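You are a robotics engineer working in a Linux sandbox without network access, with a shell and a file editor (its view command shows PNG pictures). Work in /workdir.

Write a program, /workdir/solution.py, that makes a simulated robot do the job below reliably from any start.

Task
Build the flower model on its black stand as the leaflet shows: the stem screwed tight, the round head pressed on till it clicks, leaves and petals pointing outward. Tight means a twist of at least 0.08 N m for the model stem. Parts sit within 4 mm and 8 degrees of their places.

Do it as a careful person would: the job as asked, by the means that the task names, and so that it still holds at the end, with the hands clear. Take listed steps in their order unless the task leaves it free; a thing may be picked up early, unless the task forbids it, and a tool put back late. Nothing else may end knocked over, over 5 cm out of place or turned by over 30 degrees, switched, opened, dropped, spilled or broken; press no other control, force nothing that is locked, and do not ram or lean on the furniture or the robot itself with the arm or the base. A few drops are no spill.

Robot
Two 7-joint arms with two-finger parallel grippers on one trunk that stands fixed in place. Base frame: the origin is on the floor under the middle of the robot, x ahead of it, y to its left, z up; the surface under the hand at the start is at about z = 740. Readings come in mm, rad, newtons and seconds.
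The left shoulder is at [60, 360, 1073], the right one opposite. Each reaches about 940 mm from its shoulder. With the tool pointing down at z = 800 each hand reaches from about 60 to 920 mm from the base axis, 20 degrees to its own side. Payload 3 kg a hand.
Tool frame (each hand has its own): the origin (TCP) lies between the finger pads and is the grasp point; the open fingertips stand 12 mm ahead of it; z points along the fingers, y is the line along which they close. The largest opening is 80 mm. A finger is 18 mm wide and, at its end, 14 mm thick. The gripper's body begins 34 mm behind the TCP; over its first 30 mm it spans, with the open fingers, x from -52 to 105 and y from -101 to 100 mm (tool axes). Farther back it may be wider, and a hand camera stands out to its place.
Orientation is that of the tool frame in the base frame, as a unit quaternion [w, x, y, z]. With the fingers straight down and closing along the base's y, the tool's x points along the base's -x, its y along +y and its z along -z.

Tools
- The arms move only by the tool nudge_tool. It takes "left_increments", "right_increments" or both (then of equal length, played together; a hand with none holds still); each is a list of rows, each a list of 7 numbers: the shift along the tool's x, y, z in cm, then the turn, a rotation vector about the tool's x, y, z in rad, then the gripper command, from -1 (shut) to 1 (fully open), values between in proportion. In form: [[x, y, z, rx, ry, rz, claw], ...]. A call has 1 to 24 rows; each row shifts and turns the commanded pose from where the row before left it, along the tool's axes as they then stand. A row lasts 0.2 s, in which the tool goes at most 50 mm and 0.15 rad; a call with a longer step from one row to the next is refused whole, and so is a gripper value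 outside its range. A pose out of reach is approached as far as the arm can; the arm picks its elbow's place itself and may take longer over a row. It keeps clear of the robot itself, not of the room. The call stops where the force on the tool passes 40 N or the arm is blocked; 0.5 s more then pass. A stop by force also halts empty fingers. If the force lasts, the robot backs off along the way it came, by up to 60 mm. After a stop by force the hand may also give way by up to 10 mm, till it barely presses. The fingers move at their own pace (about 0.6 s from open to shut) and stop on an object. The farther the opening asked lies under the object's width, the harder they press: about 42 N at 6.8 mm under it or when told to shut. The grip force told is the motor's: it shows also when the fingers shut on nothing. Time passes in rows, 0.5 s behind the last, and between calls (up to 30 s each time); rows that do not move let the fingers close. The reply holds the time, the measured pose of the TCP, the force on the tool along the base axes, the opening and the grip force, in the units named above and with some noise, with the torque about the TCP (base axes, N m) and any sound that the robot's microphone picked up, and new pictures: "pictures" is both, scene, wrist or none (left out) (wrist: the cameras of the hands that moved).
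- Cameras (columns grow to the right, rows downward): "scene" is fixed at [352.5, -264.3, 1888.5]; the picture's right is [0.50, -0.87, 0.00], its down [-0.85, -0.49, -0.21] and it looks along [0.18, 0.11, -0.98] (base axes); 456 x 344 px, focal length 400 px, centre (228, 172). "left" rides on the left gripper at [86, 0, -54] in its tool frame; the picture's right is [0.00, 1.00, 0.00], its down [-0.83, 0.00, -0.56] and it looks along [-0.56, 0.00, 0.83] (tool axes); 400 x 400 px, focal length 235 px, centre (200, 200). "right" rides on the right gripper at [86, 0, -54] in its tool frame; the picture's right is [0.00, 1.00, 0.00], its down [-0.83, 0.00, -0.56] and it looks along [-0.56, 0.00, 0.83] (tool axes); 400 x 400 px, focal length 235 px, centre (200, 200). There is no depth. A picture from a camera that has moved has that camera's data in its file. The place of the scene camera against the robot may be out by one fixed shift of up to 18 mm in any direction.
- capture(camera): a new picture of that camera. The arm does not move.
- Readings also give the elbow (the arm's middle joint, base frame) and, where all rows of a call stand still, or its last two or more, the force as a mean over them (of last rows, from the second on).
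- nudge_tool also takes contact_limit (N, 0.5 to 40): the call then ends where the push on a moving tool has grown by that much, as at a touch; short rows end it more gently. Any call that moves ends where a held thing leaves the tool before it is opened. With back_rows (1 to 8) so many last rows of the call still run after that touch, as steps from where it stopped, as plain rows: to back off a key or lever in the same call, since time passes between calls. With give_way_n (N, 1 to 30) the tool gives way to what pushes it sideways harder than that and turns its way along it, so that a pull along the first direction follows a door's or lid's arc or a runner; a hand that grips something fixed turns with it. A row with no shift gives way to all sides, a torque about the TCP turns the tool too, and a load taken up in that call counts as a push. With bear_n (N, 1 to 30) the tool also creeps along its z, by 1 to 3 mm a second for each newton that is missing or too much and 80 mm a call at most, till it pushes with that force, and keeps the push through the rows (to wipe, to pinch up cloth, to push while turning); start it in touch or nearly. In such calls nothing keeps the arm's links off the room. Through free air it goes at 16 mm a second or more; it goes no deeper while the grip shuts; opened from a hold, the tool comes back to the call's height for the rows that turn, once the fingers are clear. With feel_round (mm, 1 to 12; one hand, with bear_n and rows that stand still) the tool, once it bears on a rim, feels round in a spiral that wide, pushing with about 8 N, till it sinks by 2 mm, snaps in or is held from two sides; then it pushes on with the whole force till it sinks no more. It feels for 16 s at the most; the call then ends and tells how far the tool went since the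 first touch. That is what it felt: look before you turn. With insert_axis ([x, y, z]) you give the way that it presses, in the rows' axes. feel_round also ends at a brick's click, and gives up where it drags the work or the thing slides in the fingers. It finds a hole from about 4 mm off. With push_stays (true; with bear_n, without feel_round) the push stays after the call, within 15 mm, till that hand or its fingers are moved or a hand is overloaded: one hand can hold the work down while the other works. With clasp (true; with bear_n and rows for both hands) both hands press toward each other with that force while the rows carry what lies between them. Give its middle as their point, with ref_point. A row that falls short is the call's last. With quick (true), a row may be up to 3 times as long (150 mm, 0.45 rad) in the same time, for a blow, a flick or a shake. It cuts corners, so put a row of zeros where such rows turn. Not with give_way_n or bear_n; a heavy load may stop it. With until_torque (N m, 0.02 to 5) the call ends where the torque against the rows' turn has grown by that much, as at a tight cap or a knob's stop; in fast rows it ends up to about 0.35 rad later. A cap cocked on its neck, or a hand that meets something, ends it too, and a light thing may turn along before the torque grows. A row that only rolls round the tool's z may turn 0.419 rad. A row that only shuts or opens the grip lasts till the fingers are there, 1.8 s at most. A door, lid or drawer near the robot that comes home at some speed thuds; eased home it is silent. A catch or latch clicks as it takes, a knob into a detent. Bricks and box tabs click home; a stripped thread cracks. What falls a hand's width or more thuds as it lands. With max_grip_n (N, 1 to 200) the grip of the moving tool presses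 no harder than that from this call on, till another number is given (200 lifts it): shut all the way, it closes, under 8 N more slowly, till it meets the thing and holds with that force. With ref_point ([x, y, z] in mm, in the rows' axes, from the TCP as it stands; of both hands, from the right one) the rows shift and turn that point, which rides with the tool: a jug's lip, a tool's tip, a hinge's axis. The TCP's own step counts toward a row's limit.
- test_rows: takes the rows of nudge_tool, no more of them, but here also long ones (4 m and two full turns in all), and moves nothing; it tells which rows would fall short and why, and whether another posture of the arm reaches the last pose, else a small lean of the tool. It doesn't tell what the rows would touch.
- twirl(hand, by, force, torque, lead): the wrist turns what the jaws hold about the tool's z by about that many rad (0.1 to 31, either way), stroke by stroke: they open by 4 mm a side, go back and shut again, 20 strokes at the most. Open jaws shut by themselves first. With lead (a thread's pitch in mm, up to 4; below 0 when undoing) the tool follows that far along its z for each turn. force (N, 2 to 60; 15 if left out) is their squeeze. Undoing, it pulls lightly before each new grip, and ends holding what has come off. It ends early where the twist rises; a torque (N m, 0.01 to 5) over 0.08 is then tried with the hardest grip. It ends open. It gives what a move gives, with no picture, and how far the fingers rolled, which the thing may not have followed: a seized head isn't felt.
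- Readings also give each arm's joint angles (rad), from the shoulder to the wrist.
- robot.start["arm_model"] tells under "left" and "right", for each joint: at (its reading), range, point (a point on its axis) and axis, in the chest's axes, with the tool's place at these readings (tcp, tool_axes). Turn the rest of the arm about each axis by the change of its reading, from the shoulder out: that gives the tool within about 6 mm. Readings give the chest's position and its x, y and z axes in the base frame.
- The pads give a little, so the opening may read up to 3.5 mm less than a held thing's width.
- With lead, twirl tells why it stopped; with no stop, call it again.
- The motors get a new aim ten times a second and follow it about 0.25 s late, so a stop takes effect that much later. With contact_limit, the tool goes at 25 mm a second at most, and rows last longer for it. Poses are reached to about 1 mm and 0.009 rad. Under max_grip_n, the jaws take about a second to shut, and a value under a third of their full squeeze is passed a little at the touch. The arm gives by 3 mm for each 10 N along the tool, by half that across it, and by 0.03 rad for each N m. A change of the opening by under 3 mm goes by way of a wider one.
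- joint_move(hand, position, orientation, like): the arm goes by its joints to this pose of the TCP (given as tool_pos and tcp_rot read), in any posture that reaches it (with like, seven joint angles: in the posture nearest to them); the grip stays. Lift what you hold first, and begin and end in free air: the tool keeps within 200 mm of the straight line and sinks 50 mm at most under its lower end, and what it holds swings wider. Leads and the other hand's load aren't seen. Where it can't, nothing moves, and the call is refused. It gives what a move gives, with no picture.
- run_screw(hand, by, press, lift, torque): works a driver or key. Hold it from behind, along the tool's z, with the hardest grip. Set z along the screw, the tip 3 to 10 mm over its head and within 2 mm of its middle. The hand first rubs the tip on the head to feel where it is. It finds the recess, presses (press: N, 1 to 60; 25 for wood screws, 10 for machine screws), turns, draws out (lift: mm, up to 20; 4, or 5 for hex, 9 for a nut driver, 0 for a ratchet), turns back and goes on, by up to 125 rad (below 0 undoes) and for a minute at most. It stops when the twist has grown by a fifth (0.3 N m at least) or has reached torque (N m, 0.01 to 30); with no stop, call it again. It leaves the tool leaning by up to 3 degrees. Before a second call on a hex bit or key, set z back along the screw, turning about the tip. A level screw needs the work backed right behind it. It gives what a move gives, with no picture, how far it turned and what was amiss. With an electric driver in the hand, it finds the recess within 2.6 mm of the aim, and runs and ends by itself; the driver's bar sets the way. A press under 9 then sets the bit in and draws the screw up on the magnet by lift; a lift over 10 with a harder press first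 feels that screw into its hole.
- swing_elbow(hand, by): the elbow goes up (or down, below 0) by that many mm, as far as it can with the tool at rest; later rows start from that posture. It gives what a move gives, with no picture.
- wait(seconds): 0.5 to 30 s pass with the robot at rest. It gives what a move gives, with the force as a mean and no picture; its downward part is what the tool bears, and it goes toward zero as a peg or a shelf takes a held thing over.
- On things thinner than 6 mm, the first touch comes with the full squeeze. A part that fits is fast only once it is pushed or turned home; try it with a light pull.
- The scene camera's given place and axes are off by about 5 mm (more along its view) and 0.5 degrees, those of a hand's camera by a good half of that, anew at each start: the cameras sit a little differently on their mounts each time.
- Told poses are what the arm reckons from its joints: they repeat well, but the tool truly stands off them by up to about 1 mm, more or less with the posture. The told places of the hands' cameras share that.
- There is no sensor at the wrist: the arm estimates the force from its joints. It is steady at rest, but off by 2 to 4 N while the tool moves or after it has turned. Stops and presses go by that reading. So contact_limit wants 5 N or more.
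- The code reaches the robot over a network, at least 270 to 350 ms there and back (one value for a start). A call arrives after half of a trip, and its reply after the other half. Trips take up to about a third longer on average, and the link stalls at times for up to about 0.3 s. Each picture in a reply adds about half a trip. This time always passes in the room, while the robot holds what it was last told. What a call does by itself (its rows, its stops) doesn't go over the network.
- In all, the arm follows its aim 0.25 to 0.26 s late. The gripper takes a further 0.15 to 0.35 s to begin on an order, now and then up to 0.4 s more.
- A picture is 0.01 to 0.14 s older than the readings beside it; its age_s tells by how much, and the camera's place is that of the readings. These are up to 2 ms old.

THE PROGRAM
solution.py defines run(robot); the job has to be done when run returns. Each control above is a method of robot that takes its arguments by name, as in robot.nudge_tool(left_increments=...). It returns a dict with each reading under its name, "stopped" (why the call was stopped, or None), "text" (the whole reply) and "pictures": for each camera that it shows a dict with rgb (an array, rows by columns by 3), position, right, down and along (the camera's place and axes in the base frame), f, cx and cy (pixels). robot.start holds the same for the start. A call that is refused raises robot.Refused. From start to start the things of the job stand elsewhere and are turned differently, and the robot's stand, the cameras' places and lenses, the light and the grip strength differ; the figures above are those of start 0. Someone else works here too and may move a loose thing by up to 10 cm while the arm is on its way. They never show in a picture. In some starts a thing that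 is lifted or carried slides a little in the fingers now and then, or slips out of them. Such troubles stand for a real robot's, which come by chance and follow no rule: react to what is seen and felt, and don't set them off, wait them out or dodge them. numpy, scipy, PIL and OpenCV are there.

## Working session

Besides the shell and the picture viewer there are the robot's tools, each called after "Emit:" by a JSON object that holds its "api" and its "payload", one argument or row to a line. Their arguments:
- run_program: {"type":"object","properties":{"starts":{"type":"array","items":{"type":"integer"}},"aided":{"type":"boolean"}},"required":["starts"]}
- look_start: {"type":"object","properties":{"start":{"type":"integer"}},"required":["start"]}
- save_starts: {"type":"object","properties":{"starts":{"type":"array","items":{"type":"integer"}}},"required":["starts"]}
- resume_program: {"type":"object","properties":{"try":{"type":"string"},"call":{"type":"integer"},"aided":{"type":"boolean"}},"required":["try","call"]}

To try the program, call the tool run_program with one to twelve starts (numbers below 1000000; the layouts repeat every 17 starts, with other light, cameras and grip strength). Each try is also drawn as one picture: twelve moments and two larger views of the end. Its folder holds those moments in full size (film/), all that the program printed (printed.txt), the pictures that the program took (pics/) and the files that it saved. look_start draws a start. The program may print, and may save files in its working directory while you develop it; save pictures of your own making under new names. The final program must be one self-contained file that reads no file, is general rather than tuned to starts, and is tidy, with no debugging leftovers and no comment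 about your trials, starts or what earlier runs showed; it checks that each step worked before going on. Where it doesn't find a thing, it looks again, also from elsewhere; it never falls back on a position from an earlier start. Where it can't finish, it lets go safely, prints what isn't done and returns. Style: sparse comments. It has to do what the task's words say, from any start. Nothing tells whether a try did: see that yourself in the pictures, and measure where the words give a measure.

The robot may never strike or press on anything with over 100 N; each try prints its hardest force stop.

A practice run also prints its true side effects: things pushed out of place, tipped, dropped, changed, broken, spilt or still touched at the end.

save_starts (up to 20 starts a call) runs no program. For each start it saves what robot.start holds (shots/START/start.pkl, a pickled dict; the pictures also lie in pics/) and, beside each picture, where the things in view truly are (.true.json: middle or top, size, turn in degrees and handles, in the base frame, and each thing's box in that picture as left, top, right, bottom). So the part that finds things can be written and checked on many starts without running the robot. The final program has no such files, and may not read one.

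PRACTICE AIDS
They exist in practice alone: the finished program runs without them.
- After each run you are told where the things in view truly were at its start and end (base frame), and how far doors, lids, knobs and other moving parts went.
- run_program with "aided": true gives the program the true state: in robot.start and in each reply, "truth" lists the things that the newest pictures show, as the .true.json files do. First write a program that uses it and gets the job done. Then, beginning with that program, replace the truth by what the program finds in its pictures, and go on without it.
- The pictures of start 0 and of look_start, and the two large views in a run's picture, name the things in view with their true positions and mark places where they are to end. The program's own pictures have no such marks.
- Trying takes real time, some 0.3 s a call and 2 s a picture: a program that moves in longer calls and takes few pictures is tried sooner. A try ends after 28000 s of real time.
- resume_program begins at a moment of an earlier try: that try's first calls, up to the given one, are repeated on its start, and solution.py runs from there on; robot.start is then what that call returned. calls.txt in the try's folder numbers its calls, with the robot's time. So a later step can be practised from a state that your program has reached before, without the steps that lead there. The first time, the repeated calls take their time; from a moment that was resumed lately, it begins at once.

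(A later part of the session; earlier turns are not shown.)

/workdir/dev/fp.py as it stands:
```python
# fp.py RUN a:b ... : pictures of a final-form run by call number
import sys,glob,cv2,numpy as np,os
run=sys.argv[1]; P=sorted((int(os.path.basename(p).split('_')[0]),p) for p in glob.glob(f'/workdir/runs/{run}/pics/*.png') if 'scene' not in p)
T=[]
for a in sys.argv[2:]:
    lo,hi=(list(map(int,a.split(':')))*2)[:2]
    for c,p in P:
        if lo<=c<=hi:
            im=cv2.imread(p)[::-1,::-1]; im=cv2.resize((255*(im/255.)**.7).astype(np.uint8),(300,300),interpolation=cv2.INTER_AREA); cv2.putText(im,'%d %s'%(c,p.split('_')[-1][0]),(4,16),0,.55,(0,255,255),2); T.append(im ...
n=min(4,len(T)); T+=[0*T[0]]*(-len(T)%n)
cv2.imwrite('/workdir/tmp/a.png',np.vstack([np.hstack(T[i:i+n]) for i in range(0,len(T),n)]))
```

View /workdir/runs/032_start157/film.png

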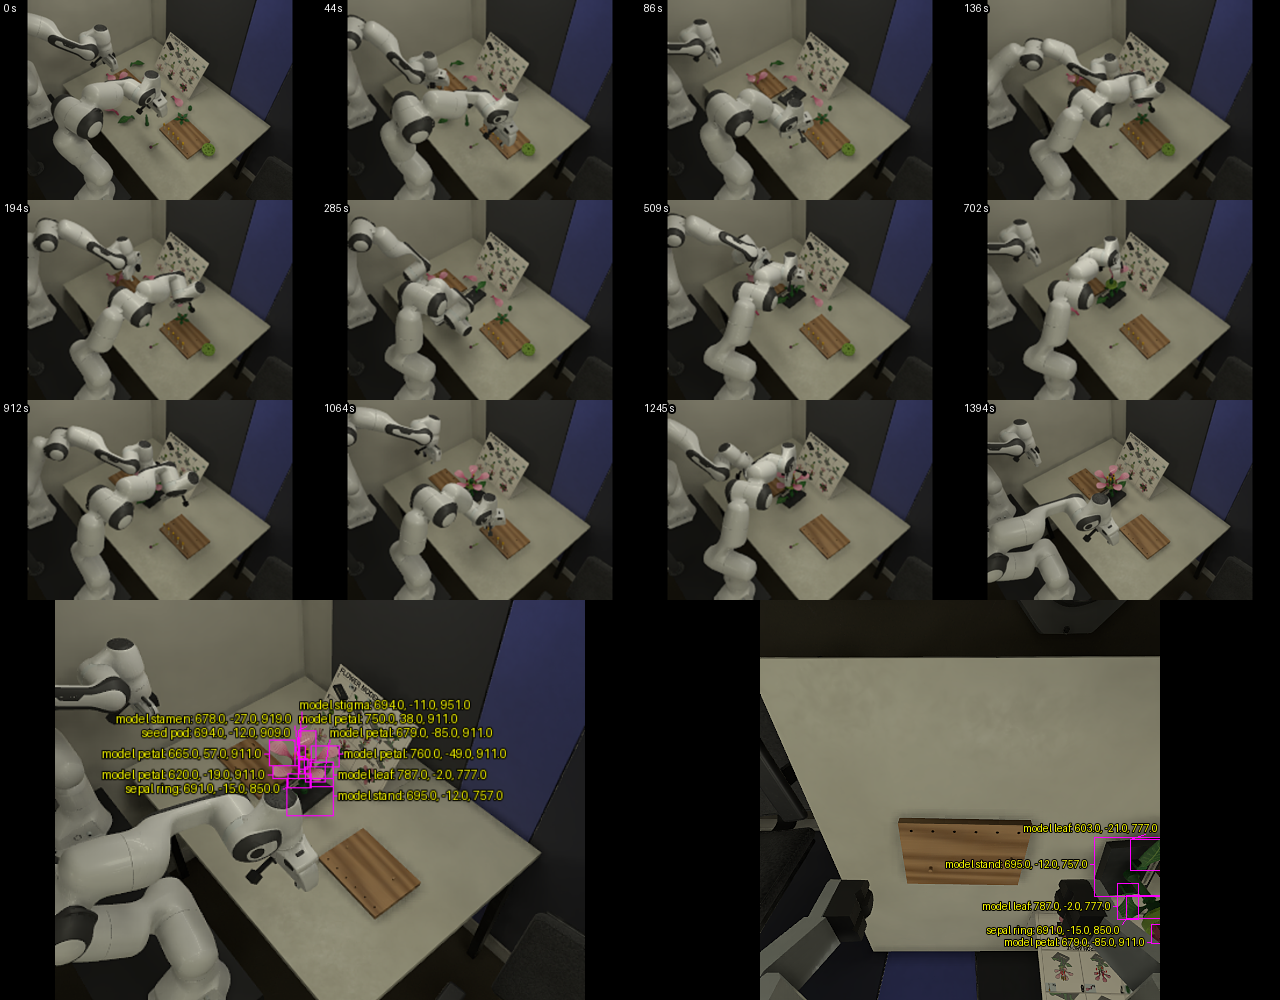

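View /workdir/tmp/ends.png

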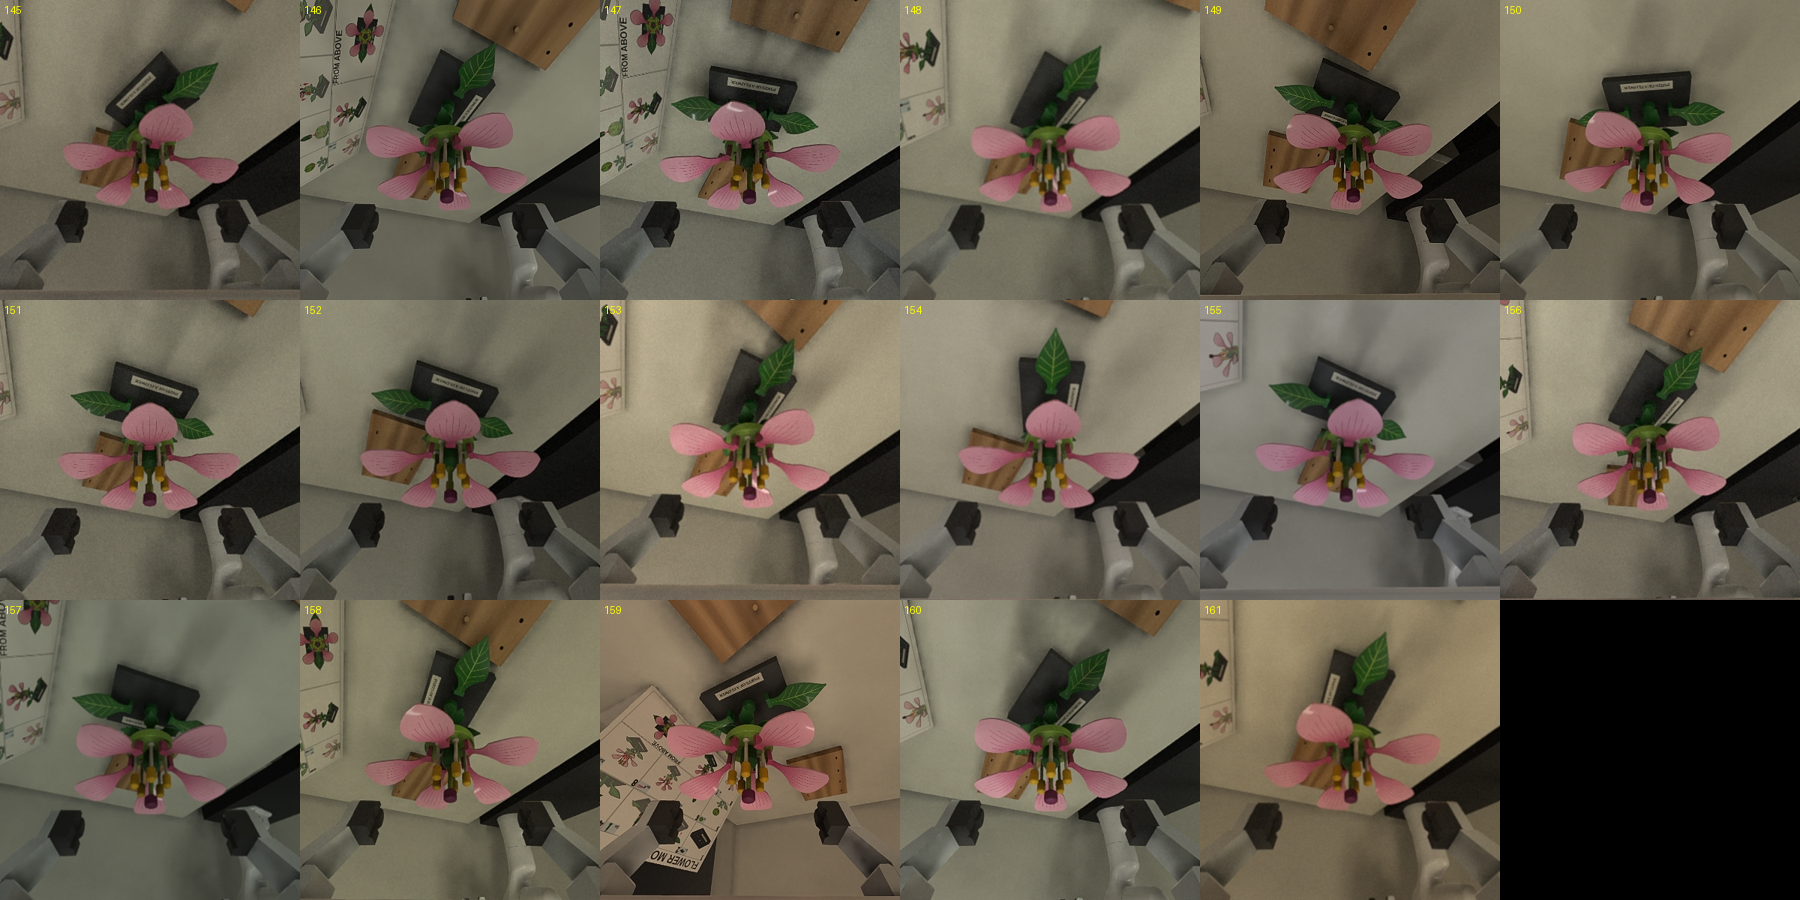

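```bash
cd /workdir && for r in 031_start146 031_start147 031_start148 032_start153 032_start157; do echo $r $(grep -E " wait" runs/$r/calls.txt | tr '\n' ';'); done; for r in runs/031_* runs/032_*; do echo -n "$(grep -c twirl $r/calls.txt) "; done; echo; ls runs/031_start146/pics/*.png | xargs -n1 basename | sort -n | tr '\n' ' ' | sed 's/.png//g' | cut -c1-2500; cat runs/031_start146/pics/$(ls runs/031_start146/pics | grep json | head -8 | tail -1)
```

```text
031_start146 165 323.6 s wait;231 455.6 s wait;278 533.0 s wait;420 875.4 s wait;938 1757.1 s wait;
031_start147 279 606.8 s wait;742 1386.1 s wait;
031_start148 392 816.2 s wait;692 1341.0 s wait;
032_start153 310 695.5 s wait;711 1383.8 s wait;
032_start157 86 182.3 s wait;504 991.2 s wait;722 1394.0 s wait;
2 2 2 2 2 2 2 2 2 1 3 2 2 2 2 2 1 
000_left 000_right 000_scene 001_left 002_right 004_left 006_left 009_left 011_left 014_left 017_right 019_right 022_right 024_right 026_right 029_left 031_left 034_left 037_left 042_right 045_right 048_right 050_right 056_right 064_left 065_right 067_left 070_left 072_left 076_right 078_right 081_right 084_left 087_left 089_left 091_left 094_left 096_right 098_right 100_right 103_right 105_right 108_left 110_left 123_left 124_right 127_left 128_right 134_left 135_right 140_left 141_right 145_left 147_left 161_left 162_right 166_left 167_right 172_left 173_right 179_left 180_right 185_right 187_right 201_left 202_right 204_left 206_left 209_left 212_right 214_right 216_right 220_left 222_left 224_left 226_left 228_right 230_right 232_right 234_right 237_right 240_left 242_left 250_left 258_left 261_right 264_right 273_left 274_right 276_left 278_left 281_left 284_right 286_right 288_right 291_left 293_left 296_left 298_left 300_left 302_right 304_right 306_right 308_right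 310_right 312_left 315_left 323_left 324_right 326_left 328_left 330_left 334_right 336_right 338_right 341_left 343_left 345_left 347_left 349_left 352_right 354_right 356_right 358_right 360_right 364_left 370_left 371_right 373_left 375_left 377_left 380_right 383_right 385_right 388_left 390_left 392_left 394_left 396_right 398_right 400_right 402_right 404_right 407_left 409_left 418_left 425_left 431_right 433_right 444_right 445_left 448_right 449_left 455_right 456_left 463_right 464_left 468_right 470_left 471_right 475_left 477_left 479_left 482_right 484_right 486_right 489_left 491_left 493_left 495_left 497_left 499_right 502_right 504_right 506_right 508_right 510_left 512_left 523_left 524_right 527_left 528_right 534_left 535_right 540_left 541_right 545_right 547_right 557_right 558_left 561_right 562_left 568_right 569_left 574_right 575_left 578_right 580_right 588_right 589_left 592_right 593_left 598_right 599_left 605_right 606_left 611_right 613_right 623_right 624_left 627_right 628_left 633_right 634_left 640_right 641_left 645_right 647_right 657_right 658_left 661_right 662_left 667_right 668_left 674_right 675_left 678_right 680_right 692_right 693_left 696_right 697_left 702_right 703_left 708_right 709_left 715_left 717_left 729_left 730_right 733_left 734_right 739_left 740_right 745_left 746_right 749_left 751_left 764_left 765_right 768_left 769_right 774_left 775_right 780_left 781_right 783_right 785_right 797_right 798_left 801_right 802_left 807_right 
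{"position": [509.0, 154.9, 1070.2], "right": [0.0046, 1.0, -0.0014], "down": [0.9381, -0.0038, 0.3465], "along": [0.3465, -0.0029, -0.9381], "f": 235.2, "cx": 200.0, "cy": 200.0, "age_s": 0.033}
```

```bash
cd /workdir && sed -n '150,166p;222,232p;268,279p' runs/031_start146/calls.txt | tr '\n' ';'; python dev/fp.py 031_start146 185:187 201:202 258:278 312:326 && cp tmp/a.png tmp/b.png; ls runs/032_start157/pics/*.png | xargs -n1 basename | sort -n | sed 's/.png//g' | awk -F_ '($1>75&&$1<135)||($1>525&&$1<600)' | tr '\n' ' '; echo; sed -n '72,88p;490,506p' runs/032_start157/calls.txt | tr '\n' ';'
```

```text
150 292.2 s capture;151 300.5 s joint_move;152 304.0 s joint_move;153 305.6 s joint_move;154 305.9 s capture;155 308.5 s nudge_tool;156 308.8 s capture;157 310.6 s nudge_tool;158 312.7 s nudge_tool;159 313.9 s nudge_tool;160 315.4 s nudge_tool;161 316.7 s nudge_tool;162 318.1 s nudge_tool;163 319.9 s joint_move;164 321.8 s joint_move;165 323.6 s wait;166 325.0 s nudge_tool;222 439.9 s joint_move;223 443.2 s joint_move;224 443.6 s capture;225 446.2 s nudge_tool;226 446.5 s capture;227 448.3 s nudge_tool;228 450.5 s nudge_tool;229 452.3 s nudge_tool;230 453.8 s nudge_tool;231 455.6 s wait;232 457.1 s nudge_tool;268 512.8 s capture;269 515.7 s joint_move;270 516.0 s capture;271 522.8 s joint_move;272 523.1 s capture;273 525.7 s nudge_tool;274 526.0 s capture;275 527.8 s nudge_tool;276 529.7 s nudge_tool;277 531.2 s nudge_tool;278 533.0 s wait;279 534.8 s nudge_tool;077_left 078_right 084_left 085_right 091_left 092_right 096_left 098_left 113_left 114_right 116_left 119_left 121_left 125_right 127_right 129_right 133_left 526_left 529_right 530_left 535_right 537_left 542_right 543_left 546_right 548_right 558_left 559_right 561_left 563_left 565_left 570_right 572_right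 574_right 577_left 579_left 581_left 583_left 585_right 587_right 589_right 591_right 593_right 595_right 597_right 
72 157.4 s capture;73 162.1 s joint_move;74 164.7 s joint_move;75 165.0 s capture;76 167.7 s nudge_tool;77 168.1 s capture;78 169.9 s nudge_tool;79 172.0 s nudge_tool;80 173.2 s nudge_tool;81 174.8 s nudge_tool;82 176.0 s nudge_tool;83 177.5 s nudge_tool;84 179.2 s joint_move;85 180.3 s joint_move;86 182.3 s wait;87 183.7 s nudge_tool;88 184.8 s nudge_tool;490 965.1 s nudge_tool;491 966.9 s nudge_tool;492 967.4 s capture;493 967.9 s capture;494 975.4 s joint_move;495 976.8 s joint_move;496 977.1 s capture;497 979.8 s nudge_tool;498 980.2 s capture;499 982.0 s nudge_tool;500 984.1 s nudge_tool;501 985.3 s nudge_tool;502 987.0 s nudge_tool;503 989.3 s nudge_tool;504 991.2 s wait;505 993.0 s nudge_tool;506 994.1 s nudge_tool;
```

View /workdir/tmp/b.png

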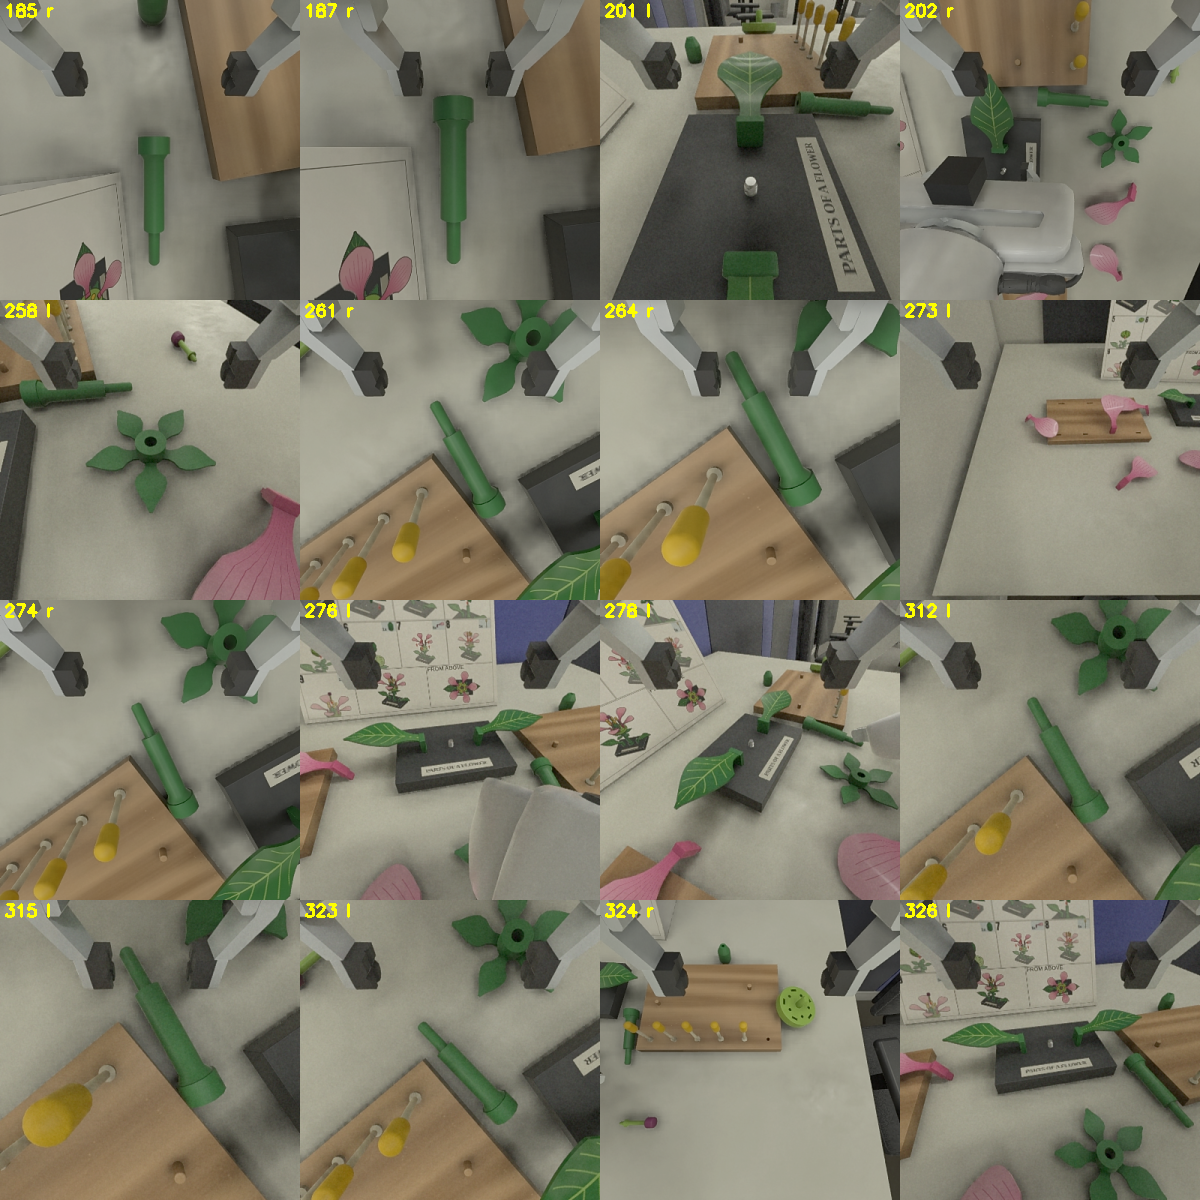

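```bash
cd /workdir && python dev/fp.py 031_start146 364:371 407:449 && cp tmp/a.png tmp/b.png; python dev/fp.py 032_start157 96:114 546:559; sed -n '305,375p' runs/031_start146/calls.txt | awk '{printf "%s %s;",$1,$4}'
```

```text
305 capture;306 joint_move;307 capture;308 joint_move;309 capture;310 joint_move;311 capture;312 joint_move;313 capture;314 joint_move;315 capture;316 joint_move;317 capture;318 nudge_tool;319 joint_move;320 capture;321 nudge_tool;322 nudge_tool;323 nudge_tool;324 nudge_tool;325 nudge_tool;326 capture;327 capture;328 joint_move;329 capture;330 joint_move;331 capture;332 joint_move;333 capture;334 joint_move;335 joint_move;336 capture;337 joint_move;338 capture;339 joint_move;340 capture;341 joint_move;342 joint_move;343 capture;344 joint_move;345 capture;346 joint_move;347 capture;348 joint_move;349 capture;350 joint_move;351 capture;352 joint_move;353 capture;354 joint_move;355 capture;356 joint_move;357 capture;358 joint_move;359 capture;360 joint_move;361 capture;362 nudge_tool;363 capture;364 nudge_tool;365 nudge_tool;366 nudge_tool;367 nudge_tool;368 nudge_tool;369 nudge_tool;370 joint_move;371 joint_move;372 capture;373 nudge_tool;374 nudge_tool;375 nudge_tool;
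```

View /workdir/tmp/b.png

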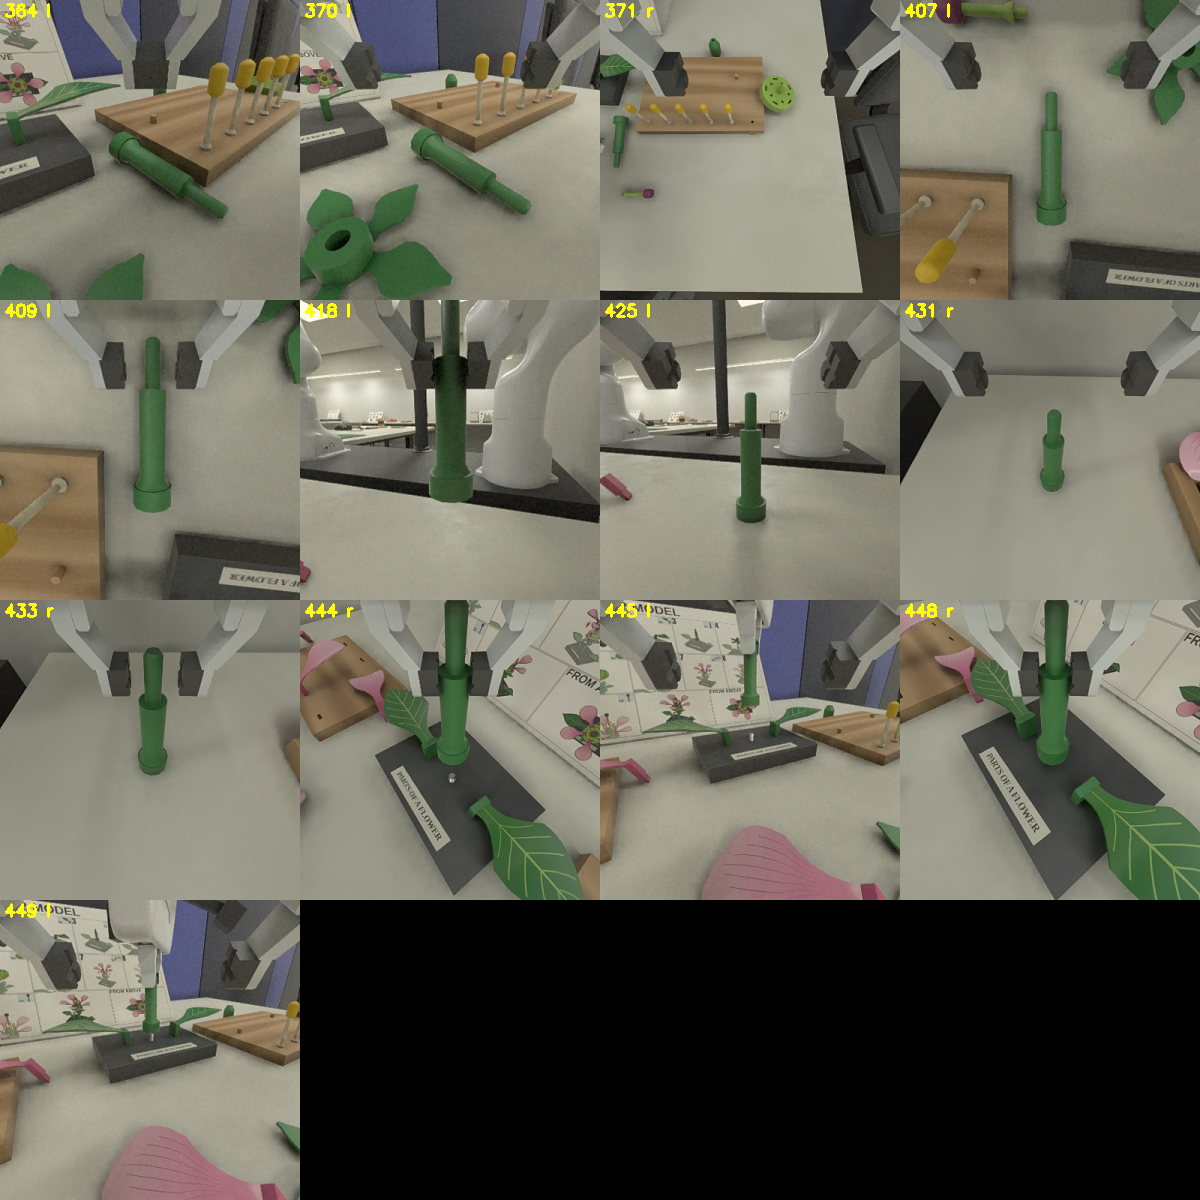

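View /workdir/tmp/a.png

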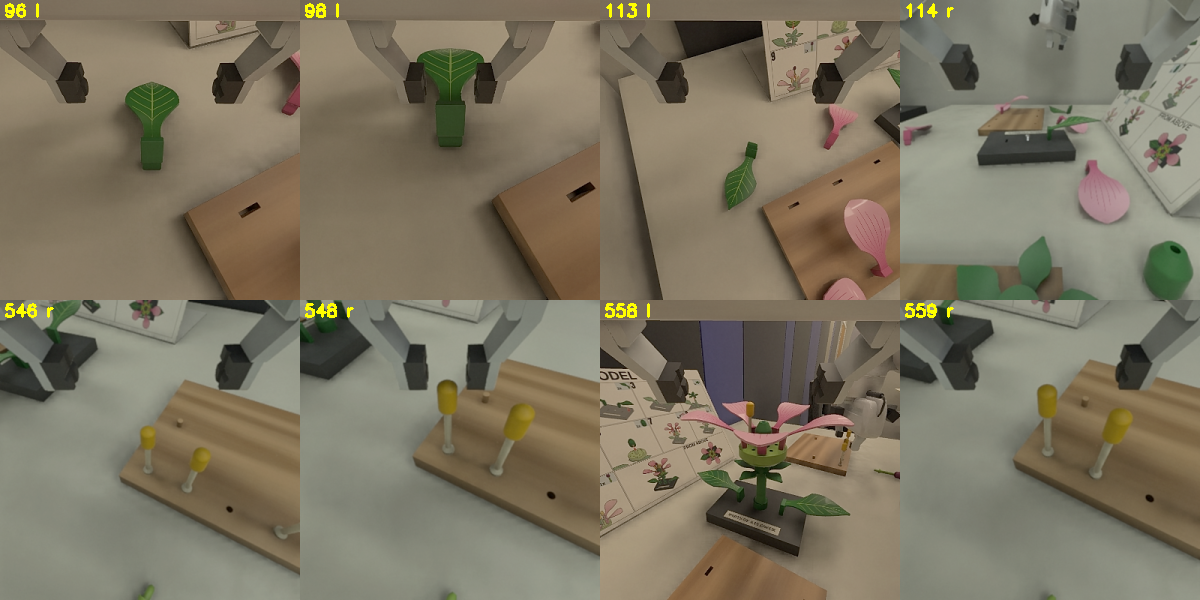

